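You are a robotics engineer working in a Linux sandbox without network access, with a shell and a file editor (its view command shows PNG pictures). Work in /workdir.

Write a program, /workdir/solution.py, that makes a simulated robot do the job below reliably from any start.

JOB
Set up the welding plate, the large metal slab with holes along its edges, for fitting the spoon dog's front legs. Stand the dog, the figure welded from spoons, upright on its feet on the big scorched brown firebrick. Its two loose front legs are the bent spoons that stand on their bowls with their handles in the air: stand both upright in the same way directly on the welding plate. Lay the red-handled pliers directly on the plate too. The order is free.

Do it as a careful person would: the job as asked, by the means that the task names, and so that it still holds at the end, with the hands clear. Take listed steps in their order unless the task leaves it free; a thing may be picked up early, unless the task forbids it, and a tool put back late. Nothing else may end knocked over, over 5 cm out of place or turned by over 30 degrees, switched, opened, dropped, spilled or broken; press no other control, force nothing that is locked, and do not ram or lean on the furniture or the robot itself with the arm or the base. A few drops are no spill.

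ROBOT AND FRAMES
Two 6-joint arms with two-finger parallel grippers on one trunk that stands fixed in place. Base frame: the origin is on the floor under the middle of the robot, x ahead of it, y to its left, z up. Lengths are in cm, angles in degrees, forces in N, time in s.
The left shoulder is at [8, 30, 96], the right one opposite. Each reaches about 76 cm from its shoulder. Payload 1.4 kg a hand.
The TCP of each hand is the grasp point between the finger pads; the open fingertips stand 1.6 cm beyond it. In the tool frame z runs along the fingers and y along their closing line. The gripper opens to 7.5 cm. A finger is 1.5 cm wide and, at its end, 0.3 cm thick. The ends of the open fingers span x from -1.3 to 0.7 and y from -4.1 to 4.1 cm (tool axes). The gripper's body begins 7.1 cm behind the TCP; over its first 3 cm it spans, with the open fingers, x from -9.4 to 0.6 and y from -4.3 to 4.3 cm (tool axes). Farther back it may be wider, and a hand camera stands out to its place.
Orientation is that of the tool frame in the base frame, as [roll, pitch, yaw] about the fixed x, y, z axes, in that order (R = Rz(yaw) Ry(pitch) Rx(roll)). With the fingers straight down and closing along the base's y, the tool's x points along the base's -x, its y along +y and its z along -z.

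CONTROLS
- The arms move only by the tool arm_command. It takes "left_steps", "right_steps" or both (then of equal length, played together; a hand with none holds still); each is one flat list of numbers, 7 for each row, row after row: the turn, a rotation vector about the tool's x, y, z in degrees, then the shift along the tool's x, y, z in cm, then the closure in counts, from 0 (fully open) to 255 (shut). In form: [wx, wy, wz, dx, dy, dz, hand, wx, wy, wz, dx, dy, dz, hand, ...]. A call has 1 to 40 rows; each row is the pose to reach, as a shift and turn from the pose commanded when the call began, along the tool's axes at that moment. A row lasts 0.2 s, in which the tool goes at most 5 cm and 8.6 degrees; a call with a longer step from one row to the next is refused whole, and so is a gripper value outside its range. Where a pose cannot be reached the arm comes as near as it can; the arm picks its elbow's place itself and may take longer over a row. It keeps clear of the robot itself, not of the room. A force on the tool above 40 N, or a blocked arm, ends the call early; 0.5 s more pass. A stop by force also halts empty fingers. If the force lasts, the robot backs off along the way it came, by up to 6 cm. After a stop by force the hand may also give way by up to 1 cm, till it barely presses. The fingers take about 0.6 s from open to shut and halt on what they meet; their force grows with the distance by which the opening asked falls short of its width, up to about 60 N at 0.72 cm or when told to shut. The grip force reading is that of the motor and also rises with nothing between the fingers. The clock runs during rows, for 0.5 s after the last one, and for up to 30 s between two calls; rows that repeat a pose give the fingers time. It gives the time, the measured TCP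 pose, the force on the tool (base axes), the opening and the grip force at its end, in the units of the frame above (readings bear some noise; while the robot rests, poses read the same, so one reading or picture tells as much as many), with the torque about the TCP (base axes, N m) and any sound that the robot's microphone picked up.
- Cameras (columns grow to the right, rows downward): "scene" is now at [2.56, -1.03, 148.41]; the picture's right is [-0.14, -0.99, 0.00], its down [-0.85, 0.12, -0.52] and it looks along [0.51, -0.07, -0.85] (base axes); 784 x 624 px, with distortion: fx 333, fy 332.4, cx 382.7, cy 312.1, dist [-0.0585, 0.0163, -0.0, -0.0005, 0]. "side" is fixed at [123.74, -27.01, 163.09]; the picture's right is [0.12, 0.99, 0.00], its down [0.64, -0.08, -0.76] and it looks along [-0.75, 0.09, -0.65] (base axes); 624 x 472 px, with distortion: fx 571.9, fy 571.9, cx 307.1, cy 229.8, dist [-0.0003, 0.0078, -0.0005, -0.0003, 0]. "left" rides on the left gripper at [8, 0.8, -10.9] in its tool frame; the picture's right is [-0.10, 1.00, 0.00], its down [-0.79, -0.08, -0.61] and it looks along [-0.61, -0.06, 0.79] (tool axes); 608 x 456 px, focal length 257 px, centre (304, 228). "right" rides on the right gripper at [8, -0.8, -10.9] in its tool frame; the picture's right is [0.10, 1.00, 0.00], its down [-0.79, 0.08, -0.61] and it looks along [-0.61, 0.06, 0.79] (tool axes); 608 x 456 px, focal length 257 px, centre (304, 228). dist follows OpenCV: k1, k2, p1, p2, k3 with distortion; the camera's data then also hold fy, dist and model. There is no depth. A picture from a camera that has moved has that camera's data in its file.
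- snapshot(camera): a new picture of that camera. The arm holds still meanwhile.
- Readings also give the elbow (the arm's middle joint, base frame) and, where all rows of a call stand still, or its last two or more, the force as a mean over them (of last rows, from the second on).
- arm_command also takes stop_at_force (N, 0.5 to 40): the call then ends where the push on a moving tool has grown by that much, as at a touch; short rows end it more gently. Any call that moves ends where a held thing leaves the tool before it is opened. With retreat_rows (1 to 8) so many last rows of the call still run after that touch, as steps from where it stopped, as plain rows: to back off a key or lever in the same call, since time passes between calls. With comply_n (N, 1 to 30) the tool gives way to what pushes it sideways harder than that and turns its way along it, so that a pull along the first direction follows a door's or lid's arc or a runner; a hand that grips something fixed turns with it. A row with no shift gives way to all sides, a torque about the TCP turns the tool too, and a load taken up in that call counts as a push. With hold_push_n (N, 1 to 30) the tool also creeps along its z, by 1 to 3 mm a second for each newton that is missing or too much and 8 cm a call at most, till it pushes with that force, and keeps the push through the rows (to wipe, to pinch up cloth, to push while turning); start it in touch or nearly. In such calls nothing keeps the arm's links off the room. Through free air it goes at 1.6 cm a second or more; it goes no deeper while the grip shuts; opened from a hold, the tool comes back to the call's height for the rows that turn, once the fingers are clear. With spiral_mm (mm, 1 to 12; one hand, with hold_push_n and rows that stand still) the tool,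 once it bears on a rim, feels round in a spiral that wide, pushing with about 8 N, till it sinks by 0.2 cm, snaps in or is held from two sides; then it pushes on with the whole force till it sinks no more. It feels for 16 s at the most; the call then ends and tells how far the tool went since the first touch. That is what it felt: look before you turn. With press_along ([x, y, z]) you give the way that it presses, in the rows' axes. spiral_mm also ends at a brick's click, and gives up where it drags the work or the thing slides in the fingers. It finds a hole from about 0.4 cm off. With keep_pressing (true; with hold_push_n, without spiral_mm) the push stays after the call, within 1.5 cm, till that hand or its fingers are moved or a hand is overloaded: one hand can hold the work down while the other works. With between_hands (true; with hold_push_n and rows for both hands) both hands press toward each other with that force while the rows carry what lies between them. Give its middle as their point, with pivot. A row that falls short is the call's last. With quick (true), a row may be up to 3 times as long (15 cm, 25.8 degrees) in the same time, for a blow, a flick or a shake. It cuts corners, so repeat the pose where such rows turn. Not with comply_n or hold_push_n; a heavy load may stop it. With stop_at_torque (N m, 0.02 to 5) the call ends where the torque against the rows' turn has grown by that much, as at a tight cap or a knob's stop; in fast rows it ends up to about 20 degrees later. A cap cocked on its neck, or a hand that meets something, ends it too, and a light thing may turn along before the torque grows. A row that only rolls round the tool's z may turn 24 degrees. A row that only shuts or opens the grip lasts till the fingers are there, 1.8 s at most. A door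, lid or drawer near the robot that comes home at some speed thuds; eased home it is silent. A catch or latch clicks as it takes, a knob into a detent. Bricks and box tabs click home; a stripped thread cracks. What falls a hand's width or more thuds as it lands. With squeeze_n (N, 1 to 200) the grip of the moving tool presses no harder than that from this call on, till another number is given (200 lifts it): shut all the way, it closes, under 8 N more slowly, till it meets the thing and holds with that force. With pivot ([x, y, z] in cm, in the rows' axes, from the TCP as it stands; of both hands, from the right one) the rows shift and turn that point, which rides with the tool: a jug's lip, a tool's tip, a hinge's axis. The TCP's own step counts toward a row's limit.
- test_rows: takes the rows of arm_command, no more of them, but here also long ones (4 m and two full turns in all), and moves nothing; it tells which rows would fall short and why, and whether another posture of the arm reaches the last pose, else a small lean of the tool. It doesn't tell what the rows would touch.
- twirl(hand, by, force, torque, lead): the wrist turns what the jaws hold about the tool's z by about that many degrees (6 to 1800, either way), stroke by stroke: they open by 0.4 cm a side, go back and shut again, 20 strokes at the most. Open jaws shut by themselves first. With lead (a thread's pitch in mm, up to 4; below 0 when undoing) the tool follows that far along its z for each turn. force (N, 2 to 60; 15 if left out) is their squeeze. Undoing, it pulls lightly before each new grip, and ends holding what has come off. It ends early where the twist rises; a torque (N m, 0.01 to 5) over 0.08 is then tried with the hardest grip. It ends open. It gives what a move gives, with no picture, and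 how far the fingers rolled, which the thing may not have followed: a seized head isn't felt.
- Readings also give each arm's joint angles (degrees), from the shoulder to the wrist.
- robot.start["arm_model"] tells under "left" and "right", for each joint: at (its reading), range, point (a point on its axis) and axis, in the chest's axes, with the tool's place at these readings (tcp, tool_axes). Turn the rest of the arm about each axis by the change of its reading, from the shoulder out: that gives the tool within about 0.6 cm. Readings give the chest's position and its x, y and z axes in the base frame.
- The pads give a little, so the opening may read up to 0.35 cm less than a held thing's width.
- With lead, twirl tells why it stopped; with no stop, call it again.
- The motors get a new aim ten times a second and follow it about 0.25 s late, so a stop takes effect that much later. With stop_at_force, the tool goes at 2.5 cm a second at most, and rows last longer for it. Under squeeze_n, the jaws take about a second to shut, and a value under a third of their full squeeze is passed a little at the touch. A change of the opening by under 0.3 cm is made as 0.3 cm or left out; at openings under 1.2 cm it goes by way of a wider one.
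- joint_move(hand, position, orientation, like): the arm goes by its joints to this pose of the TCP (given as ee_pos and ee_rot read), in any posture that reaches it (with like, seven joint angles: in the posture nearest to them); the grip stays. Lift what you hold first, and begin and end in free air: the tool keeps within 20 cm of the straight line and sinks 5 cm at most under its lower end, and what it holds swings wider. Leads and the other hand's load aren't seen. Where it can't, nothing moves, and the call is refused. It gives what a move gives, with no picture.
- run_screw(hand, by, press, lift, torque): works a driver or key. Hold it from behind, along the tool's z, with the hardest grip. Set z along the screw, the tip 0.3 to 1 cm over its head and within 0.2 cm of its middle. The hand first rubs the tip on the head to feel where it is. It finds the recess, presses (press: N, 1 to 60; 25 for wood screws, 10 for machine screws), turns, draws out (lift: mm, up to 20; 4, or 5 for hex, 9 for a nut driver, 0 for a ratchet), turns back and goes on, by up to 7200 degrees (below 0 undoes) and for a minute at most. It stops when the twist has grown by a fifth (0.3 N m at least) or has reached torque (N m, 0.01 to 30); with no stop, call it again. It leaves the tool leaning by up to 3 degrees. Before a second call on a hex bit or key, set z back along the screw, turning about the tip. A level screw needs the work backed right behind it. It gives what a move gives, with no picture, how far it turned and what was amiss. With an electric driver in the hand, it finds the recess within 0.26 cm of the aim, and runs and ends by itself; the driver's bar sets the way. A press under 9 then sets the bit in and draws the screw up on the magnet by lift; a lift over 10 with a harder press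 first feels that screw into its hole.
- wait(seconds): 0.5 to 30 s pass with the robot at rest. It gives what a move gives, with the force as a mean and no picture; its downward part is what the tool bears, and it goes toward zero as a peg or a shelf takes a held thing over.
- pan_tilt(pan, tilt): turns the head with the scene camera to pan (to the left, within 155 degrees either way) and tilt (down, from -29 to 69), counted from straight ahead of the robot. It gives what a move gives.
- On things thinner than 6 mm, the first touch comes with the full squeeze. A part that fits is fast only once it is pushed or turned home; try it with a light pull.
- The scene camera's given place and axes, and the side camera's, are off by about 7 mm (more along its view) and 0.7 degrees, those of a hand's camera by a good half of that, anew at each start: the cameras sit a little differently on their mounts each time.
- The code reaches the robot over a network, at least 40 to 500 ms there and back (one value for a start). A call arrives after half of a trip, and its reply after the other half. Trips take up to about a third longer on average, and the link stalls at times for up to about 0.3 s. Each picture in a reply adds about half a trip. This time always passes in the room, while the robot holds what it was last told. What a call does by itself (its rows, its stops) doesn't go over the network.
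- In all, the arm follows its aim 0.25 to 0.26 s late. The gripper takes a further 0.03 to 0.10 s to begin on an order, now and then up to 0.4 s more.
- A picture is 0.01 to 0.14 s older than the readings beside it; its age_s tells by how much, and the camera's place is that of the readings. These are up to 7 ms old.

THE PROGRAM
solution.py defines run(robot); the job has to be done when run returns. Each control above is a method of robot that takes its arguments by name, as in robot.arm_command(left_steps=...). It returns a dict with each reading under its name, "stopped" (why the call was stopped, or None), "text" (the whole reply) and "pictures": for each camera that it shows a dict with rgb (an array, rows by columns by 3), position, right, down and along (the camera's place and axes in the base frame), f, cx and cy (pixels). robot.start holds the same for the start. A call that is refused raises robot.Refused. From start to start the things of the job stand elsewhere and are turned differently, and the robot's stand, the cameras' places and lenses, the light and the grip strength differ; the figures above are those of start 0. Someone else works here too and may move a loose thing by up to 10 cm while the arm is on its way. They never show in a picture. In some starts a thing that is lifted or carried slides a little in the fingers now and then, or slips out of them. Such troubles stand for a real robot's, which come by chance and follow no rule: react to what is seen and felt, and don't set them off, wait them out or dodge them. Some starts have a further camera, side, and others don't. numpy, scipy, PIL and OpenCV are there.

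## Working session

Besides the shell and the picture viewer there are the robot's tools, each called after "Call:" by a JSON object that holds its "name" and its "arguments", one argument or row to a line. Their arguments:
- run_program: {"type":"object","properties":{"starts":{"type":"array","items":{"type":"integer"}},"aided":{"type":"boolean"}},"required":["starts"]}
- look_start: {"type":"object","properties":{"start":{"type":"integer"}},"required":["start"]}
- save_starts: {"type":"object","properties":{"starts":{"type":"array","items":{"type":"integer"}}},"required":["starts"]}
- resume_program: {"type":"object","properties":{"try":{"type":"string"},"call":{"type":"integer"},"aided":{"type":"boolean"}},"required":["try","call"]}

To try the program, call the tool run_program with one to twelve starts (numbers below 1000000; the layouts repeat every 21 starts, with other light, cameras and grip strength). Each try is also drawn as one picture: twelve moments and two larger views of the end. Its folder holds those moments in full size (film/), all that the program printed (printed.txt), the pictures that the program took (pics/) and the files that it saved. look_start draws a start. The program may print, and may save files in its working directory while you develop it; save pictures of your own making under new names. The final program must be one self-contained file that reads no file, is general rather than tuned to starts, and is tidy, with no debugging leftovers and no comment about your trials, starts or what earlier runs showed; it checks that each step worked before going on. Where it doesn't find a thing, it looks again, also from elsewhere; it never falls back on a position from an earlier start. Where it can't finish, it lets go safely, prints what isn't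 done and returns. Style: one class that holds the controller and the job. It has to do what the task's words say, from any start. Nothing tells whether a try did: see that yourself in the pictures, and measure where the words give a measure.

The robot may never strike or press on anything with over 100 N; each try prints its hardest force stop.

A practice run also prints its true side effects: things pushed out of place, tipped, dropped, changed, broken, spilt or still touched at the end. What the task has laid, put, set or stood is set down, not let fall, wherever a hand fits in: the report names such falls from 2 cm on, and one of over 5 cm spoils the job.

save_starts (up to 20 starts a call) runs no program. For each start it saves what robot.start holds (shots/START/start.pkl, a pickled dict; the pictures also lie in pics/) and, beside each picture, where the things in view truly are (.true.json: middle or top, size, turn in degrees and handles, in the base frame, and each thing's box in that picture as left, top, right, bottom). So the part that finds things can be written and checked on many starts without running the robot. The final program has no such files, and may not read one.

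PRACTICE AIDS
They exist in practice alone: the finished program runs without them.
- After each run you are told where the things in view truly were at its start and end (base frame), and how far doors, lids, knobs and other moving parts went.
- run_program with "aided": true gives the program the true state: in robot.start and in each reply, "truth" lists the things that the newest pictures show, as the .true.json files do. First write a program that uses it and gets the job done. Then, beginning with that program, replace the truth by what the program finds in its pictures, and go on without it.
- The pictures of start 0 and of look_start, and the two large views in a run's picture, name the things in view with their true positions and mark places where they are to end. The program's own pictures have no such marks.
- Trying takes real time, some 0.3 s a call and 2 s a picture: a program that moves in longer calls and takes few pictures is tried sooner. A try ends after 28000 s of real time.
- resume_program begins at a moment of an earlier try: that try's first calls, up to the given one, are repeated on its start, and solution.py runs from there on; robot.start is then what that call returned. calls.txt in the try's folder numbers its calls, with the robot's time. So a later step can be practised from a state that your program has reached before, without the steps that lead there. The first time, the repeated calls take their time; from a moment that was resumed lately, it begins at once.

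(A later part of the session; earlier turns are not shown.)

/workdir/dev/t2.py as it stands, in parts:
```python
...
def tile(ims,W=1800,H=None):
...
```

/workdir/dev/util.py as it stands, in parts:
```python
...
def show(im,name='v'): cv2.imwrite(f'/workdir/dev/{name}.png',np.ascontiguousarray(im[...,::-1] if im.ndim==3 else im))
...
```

Call:
{"name": "resume_program", "arguments": {
  "try": "013_start4",
  "call": 157,
  "aided": true
}}

```text
start 4: the program ran to its end; ended at 428 s after 100 calls; force stops 0; side effects: none; picture: runs/014_start4/film.png
truly, at the start (base frame, cm): spoon dog middle [63.6, -27.2, 96.2], turned -152.0 degrees; scorched firebrick middle [61.9, -8.2, 88.5], turned -90.0 degrees; bent spoon leg middle [55.2, 12.0, 91.1], turned 48.0 degrees; welding plate middle [58.8, -30.3, 86.0], turned -90.0 degrees; bent spoon leg middle [52.7, 23.1, 91.1], turned -101.0 degrees; pliers middle [63.2, 18.9, 85.8], turned -90.0 degrees; teaspoon middle [51.5, 36.0, 85.4], turned -90.0 degrees; teaspoon middle [59.9, 33.5, 85.4], turned -93.0 degrees; spoon handle middle [54.1, 47.5, 85.4], turned to 0.0 degrees (shut 0.0, open 90.0); teaspoon middle [64.7, 33.0, 85.4], turned -86.0 degrees; spoon handle middle [59.2, 46.5, 85.4], turned to 0.0 degrees (shut 0.0, open 90.0); earth clamp middle [46.3, 4.6, 86.2], turned -90.0 degrees; earth clamp lever middle [46.3, 5.0, 89.8], turned to -1.0 degrees (shut 0.0, open 22.0); top bench drawer middle [63.0, 25.2, 71.5], slid to 0.0 (shut 0.0, open 38.0); spoon handle middle [64.8, 46.5, 85.4], turned to 0.0 degrees (shut 0.0, open 90.0); steel shim middle [48.6, -6.0, 87.3], turned -98.0 degrees
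truly, at the end (base frame, cm): spoon dog middle [67.1, -4.3, 99.1], turned -118.0 degrees; scorched firebrick middle [61.9, -8.2, 88.5], turned -90.0 degrees; bent spoon leg middle [52.2, -41.2, 93.1], turned 49.0 degrees; welding plate middle [58.8, -30.3, 86.0], turned -90.0 degrees; bent spoon leg middle [53.2, -25.3, 93.1], turned -121.0 degrees; pliers middle [65.4, 18.3, 85.8], turned -103.0 degrees; teaspoon middle [60.6, 33.4, 85.4], turned -93.0 degrees; teaspoon middle [65.3, 33.1, 85.4], turned -75.0 degrees; torch trigger middle [74.6, 34.7, 86.4], slid to -0.0 (shut 0.0, open 0.5); teaspoon middle [51.5, 36.0, 85.4], turned -90.0 degrees; welding torch middle [74.0, 33.6, 86.4], turned -90.0 degrees; top bench drawer middle [63.0, 25.2, 71.5], slid to 0.0 (shut 0.0, open 38.0); spoon handle middle [64.8, 46.5, 85.4], turned to 0.0 degrees (shut 0.0, open 90.0); spoon handle middle [59.2, 46.5, 85.4], turned to 0.0 degrees (shut 0.0, open 90.0); steel test strip middle [85.5, 20.0, 85.1], turned -78.0 degrees; earth clamp lever middle [46.3, 5.0, 89.8], turned to -1.0 degrees (shut 0.0, open 22.0)
truly, parts that move: spoon handle turns from 0 (shut) to 90 (open) degrees: 0 at the start, 0 to 0 on the way, 0 at the end; spoon handle turns from 0 (shut) to 90 (open) degrees: 0 at the start, 0 to 0 on the way, 0 at the end; earth clamp lever turns from 0 (shut) to 22 (open) degrees: -1 at the start, -1 to -1 on the way, -1 at the end; top bench drawer slides from 0 (shut) to 380 (open) mm: 0 at the start, 0 to 0 on the way, 0 at the end; spoon handle turns from 0 (shut) to 90 (open) degrees: 0 at the start, 0 to 0 on the way, 0 at the end; torch trigger slides from 0 (shut) to 5 (open) mm: -0 at the start, -0 to -0 on the way, -0 at the end; spoon handle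 turns from 0 (shut) to 90 (open) degrees: 0 at the start, 0 to 0 on the way, 0 at the end

reach 3.8 [  4.  58.  58.  47. -33. -91.] down z86.7 w2.82 [63.2, 18.9, 85.8] -90.0 1 84.8; shut z86.5 w1.38 [63.8, 18.9, 85.8] -93.0 1 84.8; up z89.3 w1.38 [62.7, 19.0, 88.2] -93.0 0 87.4; back z88.3 w1.38 [62.2, 19.1, 87.3] -93.0 3 86.2; set z87.1 w2.88 [64.4, 18.7, 85.8] -94.0 1 84.8; [-93.0, -86.0, -90.0]
reach 4.7 [ -2.  51.  63.  43. -37.  81.] down z86.8 w2.88 [64.4, 18.7, 85.8] -94.0 1 84.8; shut z86.6 w1.31 [64.7, 18.7, 85.8] -96.0 1 84.9; up z89.5 w1.31 [63.7, 18.9, 88.3] -96.0 0 87.5; back z88.6 w1.31 [62.9, 18.9, 87.6] -95.0 2 86.6; set z87.0 w2.82 [65.0, 18.5, 85.8] -97.0 1 84.9; [-83.0, -93.0, -90.0]
reach 1.8 [  5.  66.  44.  50. -36. -81.] down z87.0 w3.10 [65.2, 18.5, 85.8] -99.0 1 84.8; shut z86.7 w1.34 [65.6, 18.5, 85.8] -102.0 1 84.8; up z89.1 w1.34 [64.6, 18.6, 87.8] -102.0 1 87.0; back z87.7 w1.34 [63.8, 18.9, 86.1] -101.0 4 85.0; set z87.3 w2.85 [65.4, 18.3, 85.8] -103.0 1 84.8; [-93.0, -75.0, -90.0]
```

```bash
cd /workdir/dev; python3 - <<'E'
from rp import *
fs=[f for f in sorted(glob.glob('../runs/014_start4/pics/*left.png'))][-6:]
print(fs); show(tile([cv2.imread(f)[:330,100:510,::-1] for f in fs],1250))
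E
```

```text
['../runs/014_start4/pics/189_left.png', '../runs/014_start4/pics/204_left.png', '../runs/014_start4/pics/224_left.png', '../runs/014_start4/pics/240_left.png', '../runs/014_start4/pics/259_left.png', '../runs/014_start4/pics/275_left.png']
```

View /workdir/dev/v.png

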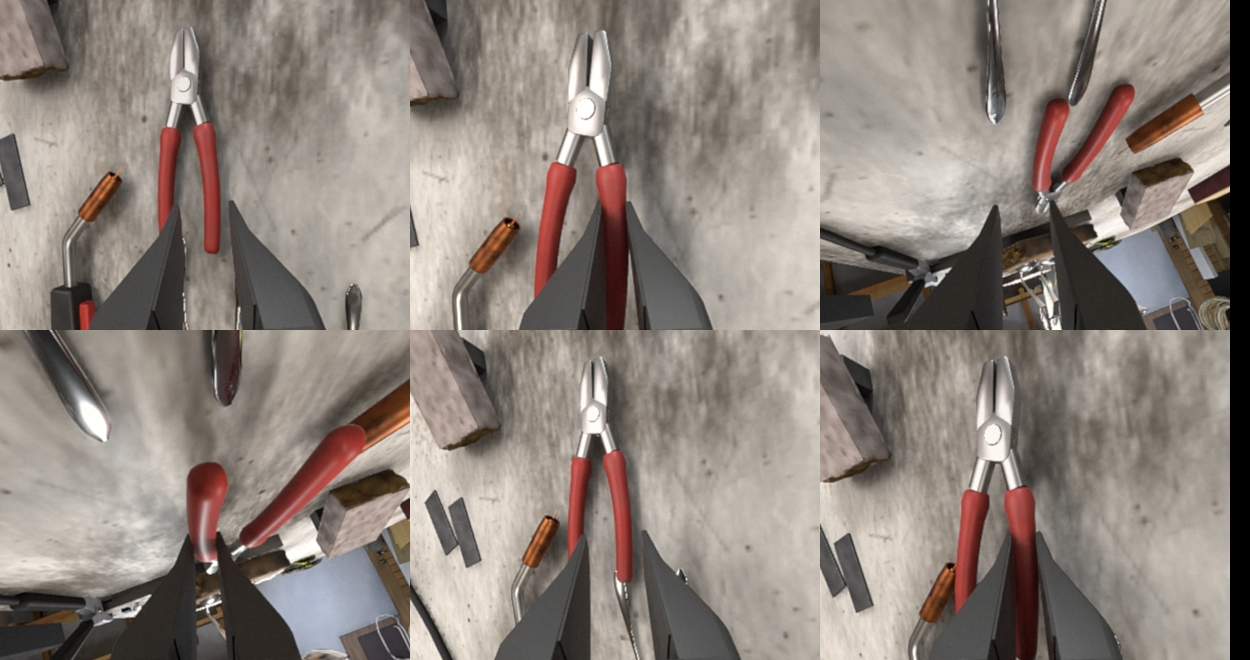

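```bash
cd /workdir && wc -l src/*.py && cat src/p1*.py src/p2*.py
```

```text
  183 src/p1_geometry.py
  134 src/p2_vision.py
  197 src/p3_shapes.py
   32 src/p4_hand.py
   47 src/p4b_grasps.py
  288 src/p5_class.py
  113 src/p6_survey.py
  136 src/p7_plan.py
   62 src/p8_motion.py
  171 src/p9_job.py
 1363 total
"""Sets up the welding plate: the spoon dog onto the firebrick, its legs and the pliers onto the plate.

The head camera is calibrated on the plate's holes, and the arms and hand cameras on the bench's
texture and the fingertips. Things are found by fitting their shapes to the edges in the pictures.
What one arm cannot both take and place is set down where the other one reaches it.

Lengths are in cm and angles in degrees; poses are 4x4 matrices in the base frame.
"""
import itertools
from collections import namedtuple

import cv2
import numpy as np
from scipy.spatial import cKDTree
from scipy.spatial.transform import Rotation

HANDS = ('left', 'right')
UP = np.array([0., 0., 1.])


# ---------------------------------------------------------------- poses

def unit(v):
    return v / (np.linalg.norm(v, axis=-1, keepdims=True) + 1e-9)


def turn(x, y, z):
    """The rotation matrix of a rotation vector."""
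    return cv2.Rodrigues(np.radians([x, y, z], dtype=float))[0]


def turn_of(rotation):
    return Rotation.from_matrix(rotation).as_rotvec(degrees=True)


def pose(position=(0, 0, 0), rotation=None):
    result = np.eye(4)
    result[:3, 3] = position
    if rotation is not None:
        result[:3, :3] = rotation
    return result


def standing(x, y, z, yaw):
    return pose((x, y, z), turn(0, 0, yaw))


def yaw_of(frame):
    return np.degrees(np.arctan2(frame[1, 0] - frame[0, 1], frame[0, 0] + frame[1, 1]))


def tilt_of(frame):
    return np.degrees(np.arccos(np.clip(frame[2, 2], -1, 1)))


def inverse(frame):
    return pose(-frame[:3, :3].T @ frame[:3, 3], frame[:3, :3].T)


def apply(frame, points):
    """Points carried by one pose, or by each pose of a stack."""
    return np.asarray(points) @ np.swapaxes(frame[..., :3, :3], -1, -2) + (
        frame[:3, 3] if frame.ndim == 2 else frame[:, None, :3, 3])


def nudge(frame, twist):
    """The pose turned about its own origin and shifted; the twist is in base axes."""
    return pose(frame[:3, 3] + twist[3:], turn(*twist[:3]) @ frame[:3, :3])


def twist_between(start, end):
    return np.r_[turn_of(end[:3, :3] @ start[:3, :3].T), end[:3, 3] - start[:3, 3]]


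def alike(first, second, distance, angle):
    return (np.linalg.norm(first[:3, 3] - second[:3, 3]) < distance
            and np.sum(first[:3, :3] * second[:3, :3]) > 1 + 2 * np.cos(np.radians(angle)))


def raised(frame, height):
    return pose(height * UP) @ frame


def pointing(azimuth, lean, roll=0):
    """The tool's orientation with its fingers leaning from straight down toward an azimuth."""
    return turn(0, 0, azimuth) @ turn(0, -lean, 0) @ np.diag([-1., 1., -1.]) @ turn(0, 0, roll)


def inside_by(corners, points):
    """How far points lie inside a convex polygon with counter-clockwise corners."""
    along = unit(np.roll(corners, -1, 0) - corners)
    offset = points[..., None, :2] - corners
    return (along[:, 0] * offset[..., 1] - along[:, 1] * offset[..., 0]).min(-1)


# ---------------------------------------------------------------- the arms

ARM_BASE = {'left': np.array([6., 30., 96.]), 'right': np.array([6., -30., 96.])}
SHOULDER_OFFSET, UPPER_ARM, FOREARM, FOREARM_BEND, WRIST_LINK = 2., 26.4, 25.22, 13.8, 7.4
WRIST_IN_TOOL = np.array([-4.4, 0., -16.6])
JOINT_RANGE = np.array([[-140, 140], [-80, 110], [2, 175], [-88, 88], [-88, 88], [-118, 118]])
CAMERA_IN_TOOL = {
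    hand: pose((8., .82 * side, -10.97), np.array([[-.0975 * side, .9952, 0.],
                                                   [-.7869, -.0772 * side, -.6123],
                                                   [-.6094, -.0597 * side, .7906]]).T)
    for hand, side in zip(HANDS, (1, -1))}
FULL_OPENING = 7.5

Posture = namedtuple('Posture', 'angles stretch points axes')


def posture(hand, tool):
    """Inverse kinematics for one tool pose or a stack: joint angles, the distance from
    shoulder to wrist, and each joint's point and axis."""
    fingers = tool[..., :3, 2]
    wrist = tool[..., :3, 3] + tool[..., :3, :3] @ WRIST_IN_TOOL
    up = np.broadcast_to(UP, wrist.shape)
    base = np.broadcast_to(ARM_BASE[hand], wrist.shape)
    out = unit((wrist - base) * [1, 1, 0])
    across = np.cross(up, out)

    def dot(a, b):
        return (a * b).sum(-1)

    def heading(angle):
        return np.sin(angle)[..., None] * out + np.cos(angle)[..., None] * up

    pitch = np.arctan2(dot(fingers, out), fingers[..., 2]) % (2 * np.pi)
    shoulder = base + SHOULDER_OFFSET * out
    forearm_end = wrist - WRIST_LINK * heading(pitch)
    span = forearm_end - shoulder
    stretch = np.linalg.norm(span, axis=-1)
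    bend = np.arccos(np.clip((stretch ** 2 - UPPER_ARM ** 2 - FOREARM ** 2) / (2 * UPPER_ARM * FOREARM), -1, 1))
    lift = np.arctan2(dot(span, out), span[..., 2]) - np.arctan2(
        FOREARM * np.sin(bend), UPPER_ARM + FOREARM * np.cos(bend))
    elbow = bend + np.radians(FOREARM_BEND)
    hinge = heading(pitch + np.pi / 2)
    angles = np.degrees(np.stack([
        np.arctan2(out[..., 1], out[..., 0]), lift, elbow, pitch - lift - elbow,
        np.arcsin(np.clip(dot(fingers, across), -1, 1)),
        np.arctan2(dot(tool[..., :3, 0], np.cross(fingers, hinge)), dot(tool[..., :3, 0], hinge))], -1))
    points = np.stack([base, shoulder, shoulder + UPPER_ARM * heading(lift), forearm_end, wrist, wrist], -2)
    return Posture(angles, stretch, points, np.stack([up, across, across, across, hinge, fingers], -2))


def tool_at(hand, angles):
    """Forward kinematics: the tool's pose at given joint angles."""
    swing, lift, elbow, wrist, side, roll = angles
    pitches = np.radians([lift, lift + elbow - FOREARM_BEND, lift + elbow + wrist])
    links = np.array([UPPER_ARM, FOREARM, WRIST_LINK])
    plane = turn(0, 0, swing)
    rotation = plane @ turn(0, lift + elbow + wrist, 0) @ turn(-side, 0, 0) @ turn(0, 0, roll)
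    return pose(ARM_BASE[hand] + plane @ [SHOULDER_OFFSET + links @ np.sin(pitches), 0, links @ np.cos(pitches)]
                - rotation @ WRIST_IN_TOOL, rotation)


def line(start, end, step=1.):
    """Poses along the straight way to an end pose, about step cm or twice as many degrees apart."""
    twist = twist_between(start, end)
    count = int(max(np.linalg.norm(twist[:3]) / 2, np.linalg.norm(twist[3:])) / step) + 1
    return np.array([nudge(start, twist * (i + 1) / count) for i in range(count)])


def sweep(hand, start, end):
    """Poses along the way on which each joint turns evenly."""
    first, last = posture(hand, start).angles, posture(hand, end).angles
    count = int(np.abs(last - first).max() / 2.5) + 1
    return np.array([tool_at(hand, first + (last - first) * (i + 1) / count) for i in range(count)])


def reach_margin(hand, tool):
    """Roughly how many cm a tool pose lies within the arm's reach and joint limits."""
    arm = posture(hand, tool)
    free = np.minimum(arm.angles - JOINT_RANGE[:, 0], JOINT_RANGE[:, 1] - arm.angles).min(-1)
    return np.minimum(UPPER_ARM + FOREARM - arm.stretch, free / 4)


def joint_effect(hand, tool):
    """The twist of the tool for one degree at each joint, as a 6x6 matrix."""
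    arm = posture(hand, tool)
    return np.vstack([arm.axes.T, np.radians(np.cross(arm.axes, tool[:3, 3] - arm.points)).T])


# ---------------------------------------------------------------- pictures

# hidden masks the pixels that the robot itself covers; cache keeps the filtered pictures.
View = namedtuple('View', 'rgb frame focal centre dist hidden cache')


def make_view(picture):
    left, _, right = np.linalg.svd(np.array([picture['right'], picture['down'], picture['along']], float).T)
    rgb = np.ascontiguousarray(picture['rgb'])
    return View(rgb, pose(picture['position'], left @ right),
                np.array([picture['f'], picture.get('fy', picture['f'])]),
                np.array([picture['cx'], picture['cy']], float),
                np.array(picture.get('dist', [0] * 5), float), np.zeros(rgb.shape[:2], np.uint8), {})


def project(view, points):
    local = (points - view.frame[:3, 3]) @ view.frame[:3, :3]
    flat = np.clip(local[..., :2] / np.maximum(local[..., 2:], .5), -3, 3)
    if view.dist.any():
        k1, k2, p1, p2, k3 = view.dist
        r = np.minimum(flat[..., :1] ** 2 + flat[..., 1:] ** 2, 3)
        flat = flat * (1 + r * (k1 + r * (k2 + r * k3)) + 2 * (p1 * flat[..., 1:] + p2 * flat[..., :1])) + r * [p2, p1]
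    return flat * view.focal + view.centre


def rays(view, pixels):
    flat = (np.asarray(pixels, float) - view.centre) / view.focal
    if view.dist.any():
        flat = cv2.undistortPoints(flat.reshape(-1, 1, 2), np.eye(3), view.dist).reshape(flat.shape)
    return unit(np.concatenate([flat, np.ones_like(flat[..., :1])], -1)) @ view.frame[:3, :3].T


def at_height(view, pixels, height):
    """Where the rays through pixels meet a level plane."""
    direction, eye = rays(view, pixels), view.frame[:3, 3]
    return eye + direction * ((height - eye[2]) / np.minimum(direction[..., 2], -.02))[..., None]


def sample(image, pixels, outside=0.):
    """Interpolates an image at a two-dimensional array of pixels."""
    return cv2.remap(image, pixels.astype(np.float32), None, cv2.INTER_LINEAR,
                     borderMode=cv2.BORDER_CONSTANT, borderValue=outside)


def look_up(view, image, points, outside):
    """The values of an image at the pixels where a view shows points."""
    columns, rows = np.int32(project(view, points).round()).T
    shown = ((points - view.frame[:3, 3]) @ view.frame[:3, 2] > 1) & (
        (rows >= 0) & (rows < image.shape[0]) & (columns >= 0) & (columns < image.shape[1]))
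    return np.where(shown, image[rows * shown, columns * shown], outside)


def blot(mask, view, balls, value):
    """Paints balls (x, y, z, radius) into a mask."""
    depths = apply(inverse(view.frame), balls[:, :3])[:, 2]
    for pixel, depth, radius in zip(project(view, balls[:, :3]), depths, balls[:, 3]):
        if depth > 5:
            cv2.circle(mask, tuple(map(round, pixel)), round(radius * view.focal[0] / depth), value, -1)


def blurred(image, sigma):
    return cv2.GaussianBlur(image, (0, 0), sigma)


def disc(radius):
    return cv2.getStructuringElement(cv2.MORPH_ELLIPSE, (2 * radius + 1, 2 * radius + 1))


def channel(view, name):
    """The picture as log brightness ('grey'), its negative ('dark'), redness ('red') or brownness ('brown')."""
    if name not in view.cache:
        r, g, b = np.moveaxis(view.rgb.astype(np.float32), -1, 0)
        if name == 'grey':
            view.cache[name] = np.log((r + 2 * g + b) / 4 + 15)
        elif name == 'dark':
            view.cache[name] = -channel(view, 'grey')
        elif name == 'red':
            view.cache[name] = 2 * np.clip((r - g - np.abs(g - b)) / (r + 30) - .1, 0, .5)
        else:
            view.cache[name] = 3 * np.clip((r - b) / (r + b + 30), -.2, .2)
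    return view.cache[name]


def slopes(view, name, sigma):
    """A channel's gradient, scaled to the height of a step, and zero where the robot is seen."""
    if (name, sigma) not in view.cache:
        smooth = blurred(channel(view, name), sigma)
        gradient = np.dstack([cv2.Sobel(smooth, cv2.CV_32F, 1, 0), cv2.Sobel(smooth, cv2.CV_32F, 0, 1)])
        gradient[cv2.dilate(view.hidden, disc(int(sigma + .5))) > 0] = 0
        view.cache[name, sigma] = gradient * np.float32((sigma + .6) * 2.5 / 8)
    return view.cache[name, sigma]


def grain(image):
    """The fine texture of a log brightness image, with its contrast levelled."""
    return np.tanh(12 * (blurred(image, .7) - blurred(image, 4)))


def match_patches(expected, seen, usable, reach, half=10, step=7):
    """Finds patches of one image again in another; gives their pixels in both."""
    padded = cv2.copyMakeBorder(seen, reach, reach, reach, reach, cv2.BORDER_CONSTANT)
    whole = cv2.erode(usable.astype(np.uint8), np.ones((2 * half - 3,) * 2, np.uint8))
    pairs = []
    for y, x in itertools.product(*(range(half, size - half, step) for size in seen.shape)):
        if not whole[y, x]:
            continue
        fit = cv2.matchTemplate(padded[y - half:y + half + 1 + 2 * reach, x - half:x + half + 1 + 2 * reach],
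                                expected[y - half:y + half + 1, x - half:x + half + 1], cv2.TM_CCOEFF_NORMED)
        _, best, _, (i, j) = cv2.minMaxLoc(fit)
        if best > .5 and 0 < i < 2 * reach and 0 < j < 2 * reach:
            pairs.append([x, y, x + i - reach + vertex(*fit[j, i - 1:i + 2]),
                          y + j - reach + vertex(*fit[j - 1:j + 2, i])])
    pairs = np.array(pairs, float).reshape(-1, 4)
    return pairs[:, :2], pairs[:, 2:]


def vertex(before, middle, after):
    """The offset of a peak from the middle one of three samples."""
    return .5 * (before - after) / min(before - 2 * middle + after, -1e-9)


def agreeing(first, second, tolerance, rng):
    """The largest set of ray pairs that one rotation maps onto each other."""
    best = np.zeros(len(first), bool)
    for _ in range(150):
        pair = rng.choice(len(first), 2, replace=False)
        left, _, right = np.linalg.svd(first[pair].T @ second[pair])
        rotation = left @ np.diag([1, 1, np.linalg.det(left @ right)]) @ right
        fits = np.linalg.norm(second @ rotation.T - first, axis=1) < tolerance
        if fits.sum() > best.sum():
            best = fits
    return best
```

```bash
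cd /workdir && cat src/p3*.py src/p4*.py
```

```text
# ---------------------------------------------------------------- shapes

# A strip is a list of (x, y, z, half width) with its width along y; a dome is an egg-shaped
# half ellipsoid (a whole one if closed). Each thing's origin is on the ground beneath it.
Strip = namedtuple('Strip', 'path half_thickness colour weight', defaults=(.1, 'grey', 1.))
Dome = namedtuple('Dome', 'centre radii rotation closed weight', defaults=((0, 0, 0), False, 1.))
Rim = namedtuple('Rim', 'corners colour weight')
Outline = namedtuple('Outline', 'points tangents outwards weights signs colours')

BOWL = (3.53, 1.98, .55)
BOWL_TAPER = .15
BRICK_HEIGHT = 3.
BRICK_TOP = np.array([[11., 4.1], [-2.3, 8.9], [-13.5, -2.5], [5.7, -9.7]])
PLATE_THICKNESS = 2.
PLATE_TOP = np.array([[15.45, 28.7], [-15.45, 28.7], [-15.45, -28.7], [15.45, -28.7]])
PLATE_HOLES = np.array([[x, y, 0] for x in (-13.95, 13.95) for y in (20.76, 6.62, -7.82, -23.25)])


def mirrored(*parts):
    """The parts together with their mirror images across the thing's middle plane."""
    images = [part._replace(path=np.multiply(part.path, (1, -1, 1, 1))) if isinstance(part, Strip) else
              part._replace(centre=np.multiply(part.centre, (1, -1, 1)), rotation=np.multiply(part.rotation, (-1, 1, -1)))
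              for part in parts]
    return list(parts) + images


SHAPES = {
    'leg': [Dome((0, 0, 0), BOWL),
            Strip([(3.75, 0, .5, .25), (4.05, 0, 1.6, .22), (3.93, 0, 3.5, .24), (3.38, 0, 7, .5),
                   (2.82, 0, 10.3, .7), (2.62, 0, 11.9, .4)], weight=.8)],
    'dog': mirrored(Dome((0, 3.15, 0), BOWL, (0, 0, -6)),
                    Strip([(3.8, 2.7, .7, .25), (4.8, 2.5, 2.4, .2), (2.2, 1.65, 7.9, .6), (3.8, 1., 11.7, .65)],
                          weight=.6),
                    Dome((-11.3, 1.95, 14.35), (2.1, 1.4, .5), (-12, 96, 0), True, .4)) + [
        Strip([(2.8, 0, 10.85, .56), (-8., 0, 9.3, .25), (-10., 0, 11.35, .25)], weight=.8),
        Strip([(3.6, 0, 10.7, .3), (4.8, 0, 11.3, .2), (5.9, 0, 13, .28), (6.4, 0, 15.5, .55), (6.75, 0, 18.2, .62)],
              weight=.5),
        Dome((-14.2, 0, 11.3), (3.6, 2.05, 1.), (0, -6, 0), True, .6)],
    'pliers': mirrored(Strip([(1.4, 1.4, .8, .85), (-1.5, 1.88, .8, .62), (-5, 2.1, .8, .56), (-8.5, 2., .8, .56)],
                             .75, 'red'),
                       Strip([(1.7, 1.3, .8, .4), (3.3, .8, .8, .4)], .4, weight=.4)) + [
        Strip([(3.3, 0, .75, 1.3), (5.5, 0, .75, 1.25), (7.3, 0, .75, .95), (8.5, 0, .75, .55)], .45, weight=.5),
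        *(Rim([(1.6, y - .6, .9), (1.6, y + .6, .9)], 'red', 1.5) for y in (1.4, -1.4)),
        *(Rim([(-8.7, y + .4, .9), (-8.7, y - .4, .9)], 'red', 1.5) for y in (2., -2.))],
    'brick': [Rim(np.c_[BRICK_TOP[[2, 3, 0, 1]], [BRICK_HEIGHT] * 4], 'brown', 1.),
              Rim(np.c_[BRICK_TOP[[0, 1, 2, 3, 0]], [BRICK_HEIGHT] * 5], 'grey', .7)],
    'clamp': [Strip([(1., 0, 3.6, 1.), (-7., 0, 7.5, 1.)], .45, 'dark'),
              Strip([(.1, 0, .55, 1.), (-8.9, 0, .6, 1.)], .45, 'dark'),
              Strip([(1., 0, 3.6, 1.), (7., 0, 3.2, 1.)], .3, weight=.5),
              Rim([(-7.2, .7, 7.6), (-7.2, -.7, 7.6)], 'dark', 2.)],
}

# The outer and inner edge of the finger on the tool's +y side when it is fully open.
FINGER_OUTLINE = np.array([(.65, 5.32, -3.19), (.65, 4.52, -1.24), (.65, 4.1, 1.6),
                           (.65, 3.75, 1.6), (-.31, 3.75, 1.42), (-2.54, 3.75, -1.29)])


def resampled(path, spacing):
    """Evenly spread points on a polyline (with any further columns), and its direction there."""
    path = np.asarray(path, float)
    steps = np.diff(path[:, :3], axis=0)
    run = np.r_[0, np.cumsum(np.linalg.norm(steps, axis=1))]
    count = max(int(run[-1] / spacing), 2)
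    places = (np.arange(count) + .5) * run[-1] / count
    return (np.stack([np.interp(places, run, column) for column in path.T], 1),
            unit(steps)[np.searchsorted(run, places) - 1])


def egg(dome, directions):
    """Points of the unit sphere carried onto a dome."""
    points = directions * dome.radii
    points[:, 1] *= 1 + BOWL_TAPER * directions[:, 0]
    return points @ turn(*dome.rotation).T + dome.centre


def body(parts):
    """Balls (x, y, z, radius) that cover a shape."""
    balls = []
    angle = np.radians(np.arange(0, 360, 22.5))
    ring = np.c_[np.cos(angle), np.sin(angle), 0 * angle]
    for part in parts:
        if isinstance(part, Dome):
            points = egg(part, np.vstack([.9 * ring, .45 * ring[::2]]))
            balls.append(np.c_[points, np.full(len(points), .3 + .4 * part.closed)])
        elif isinstance(part, Strip):
            spine, _ = resampled(part.path, .9)
            balls.append(np.c_[spine[:, :3], np.maximum(spine[:, 3], .3)])
    return np.vstack(balls)


def outline(parts, eye, thinnest, spacing=.6):
    """Samples of the edges that a shape shows to an eye in its own frame. Strips are drawn no
    thinner than a blurred picture shows them. A sign of 1 means darker inside, -1 a stronger
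    colour inside, and 0 either."""
    pieces = []
    for part in parts:
        if isinstance(part, Dome):
            toward = unit((eye - part.centre) @ turn(*part.rotation) / part.radii)
            side = unit(np.cross(UP, toward))
            count = int(3 * (part.radii[0] + part.radii[1]) / spacing)
            angle = (np.arange(count)[:, None] + .5) * 2 * np.pi / count
            far = np.cross(toward, side)
            near = far if part.closed else np.cross(UP, side)
            points = egg(part, np.cos(angle) * side + np.sin(angle) * np.where(np.sin(angle) > 0, far, near))
            tangents = unit(np.roll(points, -1, 0) - np.roll(points, 1, 0))
            pieces.append((points, tangents, unit(points - part.centre), part.weight, 0 if part.closed else 1, 'grey'))
        elif isinstance(part, Strip):
            spine, tangents = resampled(part.path, spacing * 1.5)
            outward = unit(np.cross(tangents, eye - spine[:, :3]))
            face = unit(np.cross(tangents, [0, 1, 0]))
            half = np.hypot(spine[:, 3] * (outward * np.cross(face, tangents)).sum(1),
                            part.half_thickness * (outward * face).sum(1))
            for side in (outward, -outward):
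                pieces.append((spine[:, :3] + side * np.maximum(half, thinnest)[:, None], tangents, side,
                               part.weight, 0 if part.colour == 'grey' else -1, part.colour))
        else:
            points, tangents = resampled(part.corners, spacing * 1.5)
            pieces.append((points, tangents, np.cross(tangents, UP), part.weight,
                           0 if part.colour == 'grey' else -1, part.colour))
    counts = [len(piece[0]) for piece in pieces]
    columns = list(zip(*pieces))
    return Outline(*map(np.vstack, columns[:3]), *(np.repeat(column, counts) for column in columns[3:]))


def edge_support(view, edges, frames, sigma):
    """For each pose of a stack and each edge sample, from -1 to 1, how well the picture shows it."""
    pixels = project(view, apply(frames, edges.points))
    middle = frames[len(frames) // 2]
    along, outward = (project(view, apply(middle, edges.points + .1 * way)) - pixels[len(frames) // 2]
                      for way in (edges.tangents, edges.outwards))
    along = unit(along).astype(np.float32)
    normal = along[:, ::-1] * np.float32([1, -1])
    normal *= np.sign((normal * outward).sum(1, keepdims=True))
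    support = np.zeros(pixels.shape[:2], np.float32)
    for colour in set(edges.colours):
        chosen = edges.colours == colour
        gradient = sample(slopes(view, colour, sigma), pixels[:, chosen])
        step, clutter = (gradient[..., 0] * way[chosen, 0] + gradient[..., 1] * way[chosen, 1] for way in (normal, along))
        sign = edges.signs[chosen].astype(np.float32)
        step = np.where(sign > 0, np.maximum(step, -.4 * step), np.where(sign < 0, -step, np.abs(step)))
        support[:, chosen] = (step - np.abs(clutter)) / (np.abs(step) + np.abs(clutter) + .2)
    return support


def shape_score(views, parts, frames, sigma, spacing=.6):
    """The mean edge support of a shape in views, for a stack of poses that lie close together.
    Edges count where they are in sight, and the less the smaller the picture shows them."""
    middle = frames[len(frames) // 2]
    total, weight = 0, .15
    for view in views:
        eye = apply(inverse(middle), view.frame[:3, 3])
        scale = view.focal[0] / np.linalg.norm(eye)
        edges = outline(parts, eye, (sigma + .4) / scale, spacing)
        in_sight = look_up(view, view.hidden, apply(middle, edges.points), 1) == 0
        weights = edges.weights / edges.weights.sum() * min(scale / 5, 2) * in_sight
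        total, weight = total + edge_support(view, edges, frames, sigma) @ weights, weight + weights.sum()
    return total / weight


def candidates(views, parts, rest, places, sigma, spacing, count):
    """The poses at which a shape, resting in a given way, fits blurred pictures best, no two alike."""
    found = []
    tiles = np.unique(places[:, :2] // 14, axis=0, return_inverse=True)[1].ravel()
    for tile, yaw in itertools.product(np.unique(tiles), range(0, 360, 12)):
        frames = np.tile(standing(0, 0, 0, yaw) @ rest, ((tiles == tile).sum(), 1, 1))
        frames[:, :3, 3] += places[tiles == tile]
        scores = shape_score(views, parts, frames, sigma, spacing)
        found += [(scores[i], frames[i]) for i in np.argsort(-scores)[:5]]
    chosen = []
    for _, frame in sorted(found, key=lambda entry: -entry[0]):
        if len(chosen) < count and not any(alike(frame, other, 2, 30) for other in chosen):
            chosen.append(frame)
    return chosen


def nudged_stack(frame, twists, pivot):
    """A pose moved by each of many twists, which are given in its own axes about a pivot."""
    moves = np.tile(np.eye(4), (len(twists), 1, 1))
    moves[:, :3, :3] = Rotation.from_rotvec(twists[:, :3], degrees=True).as_matrix()
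    moves[:, :3, 3] = twists[:, 3:] + pivot - moves[:, :3, :3] @ pivot
    return frame @ moves


def climb(score, frame, spread, sigmas, rng, pivot=np.zeros(3), stiffness=0., count=160):
    """Raises score(poses, sigma) by a narrowing random search from blurred to sharp pictures.
    spread is the first search range of the twist; stiffness holds the pose near its start."""
    best, scale = np.zeros(6), np.asarray(spread, float)
    pull = stiffness / np.where(scale > 0, scale, 1) ** 2
    for sigma in sigmas:
        for _ in range(3):
            twists = best + rng.normal(size=(count, 6)) * scale * rng.choice([.3, 1], (count, 1))
            twists[count // 2] = best
            values = score(nudged_stack(frame, twists, pivot), sigma) - twists ** 2 @ pull
            best, scale = twists[values.argmax()], scale * .72
    return values.max(), nudged_stack(frame, best[None], pivot)[0]


FINGER_BALLS = 8


def hand_balls(opening):
    """Balls (x, y, z, radius) in the tool frame that cover the fingers, the gripper and its camera."""
    fingers = [(x, side * (opening / 2 + y), z, radius) for side in (1, -1) for x, y, z, radius in (
        (-.3, .1, .9, .8), (-.6, .3, -.8, 1.2), (-1.4, .5, -3., 1.9), (-2.2, .6, -5.5, 2.7))]
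    body = [(x, y, -8.6, 2.4) for x in (-1.5, -7.) for y in (-3., 0., 3.)]
    return np.array(fingers + body + [(-4.4, 0, -12.5, 3.4), (-4.4, 0, -16.6, 4.), (1.5, 0, -11.5, 1.6),
                                      (4.7, 0, -11.5, 1.6), (8.7, 0, -11.6, 2.6)])


def arm_balls(hand, tool, opening):
    """The centres and radii of balls that cover an arm, for one tool pose or a stack."""
    joints, balls = posture(hand, tool).points, hand_balls(opening)
    links = [joints[..., i, :] * (1 - share) + joints[..., i + 1, :] * share
             for i, shares in ((1, (0, .2, .4, .6, .8)), (2, (0, .17, .33, .5, .67, .83)), (3, (0, .5)))
             for share in shares]
    return (np.concatenate([apply(tool, balls[:, :3]), np.stack(links, -2)], -2),
            np.r_[balls[:, 3], [5.5] * 6, [4.5] * 7])


def finger_edges(opening):
    """The outline samples of both fingers in the tool frame."""
    points, tangents = resampled(FINGER_OUTLINE - [0, (FULL_OPENING - opening) / 2, 0], .12)
    eye = CAMERA_IN_TOOL['left'][:3, 3] * [1, 0, 1]
    outwards = unit(np.cross(tangents, points - eye))
    both = [np.vstack([part, part * [1, -1, 1]]) for part in (points, tangents, outwards)]
    ones = np.ones(len(both[0]))
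    return Outline(*both, ones, ones, np.full(len(ones), 'grey'))


# ---------------------------------------------------------------- the things and how to hold them

# frame is the tool's pose on the thing; widths are what the shut fingers may read on it.
Grasp = namedtuple('Grasp', 'frame opening widths cost')
# How a kind of thing is searched for: grid and edge spacing in cm, blur in pixels, the least
# local contrast at its place and the least score that counts as found.
Search = namedtuple('Search', 'grid spacing sigma contrast score')

SEARCHES = {'brick': Search(1.3, 1.5, 2.5, 0., .22), 'dog': Search(.8, 1.8, 1.8, .15, .18),
            'pliers': Search(.8, 1.3, 1.8, .13, .3), 'clamp': Search(.8, 1.5, 2., .16, .3),
            'leg': Search(.5, 1., 1.3, .15, .19)}
KINDS = {'brick': 'brick', 'dog': 'dog', 'pliers': 'pliers', 'clamp': 'clamp', 'first leg': 'leg', 'second leg': 'leg'}
BODIES = {kind: body(parts) for kind, parts in SHAPES.items() if kind != 'brick'}
# The points that have to lie over a support: all that is low, and for the dog also its middle.
FOOTPRINTS = {kind: balls[balls[:, 2] < 1, :3][::2] for kind, balls in BODIES.items()}
FOOTPRINTS['dog'] = np.vstack([FOOTPRINTS['dog'], (-6, 0, 0)])
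STANDOFF = 7.
LIFT = 3.


def leg_grasps():
    """The top of the handle, by its faces or by its edges."""
    for side, lean in itertools.product((0, 90, 180, 270), (15, 25, 35, 45, 55)):
        slant, widths = (-9.6, (.03, .6)) if side % 180 else (0, (.7, 1.7))
        yield Grasp(pose((2.85, 0, 10.1), turn(0, slant, 0) @ pointing(side, lean)) @ pose((0, 0, .3)),
                    3.8, widths, abs(lean - 35) / 100)


def dog_grasps():
    """The faces of the tail; held by the tail's edges, the dog would swing head down."""
    for side, lean in itertools.product((90, 270), (30, 40, 48, 55, 62)):
        yield Grasp(pose((6.5, 0, 16.2), turn(0, 7, 0) @ pointing(side, lean)) @ pose((0, 0, 1)),
                    4., (.03, .6), abs(lean - 50) / 100)


def pliers_grasps():
    """Across both handles with the fingertips on the ground; skewed and rolled for more reach."""
    for side, lean, (skew, roll) in itertools.product((0, 180), (15, 30, 42), ((0, 0), (12, 0), (22, 0), (24, 5))):
        for sign in (1, -1) if skew else (1,):
            rotation = turn(0, 0, side + sign * skew) @ turn(sign * roll, 0, 0) @ pointing(0, lean)
            tips = np.array([(.65, y, 1.6) for y in (-2.6, 2.6)]) @ rotation.T
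            yield Grasp(pose((-.3, 0, -tips[:, 2].min()), rotation), FULL_OPENING, (3.8, 6.2), skew / 20 + roll / 5)


GRASPS = {'leg': list(leg_grasps()), 'dog': list(dog_grasps()), 'pliers': list(pliers_grasps())}
```

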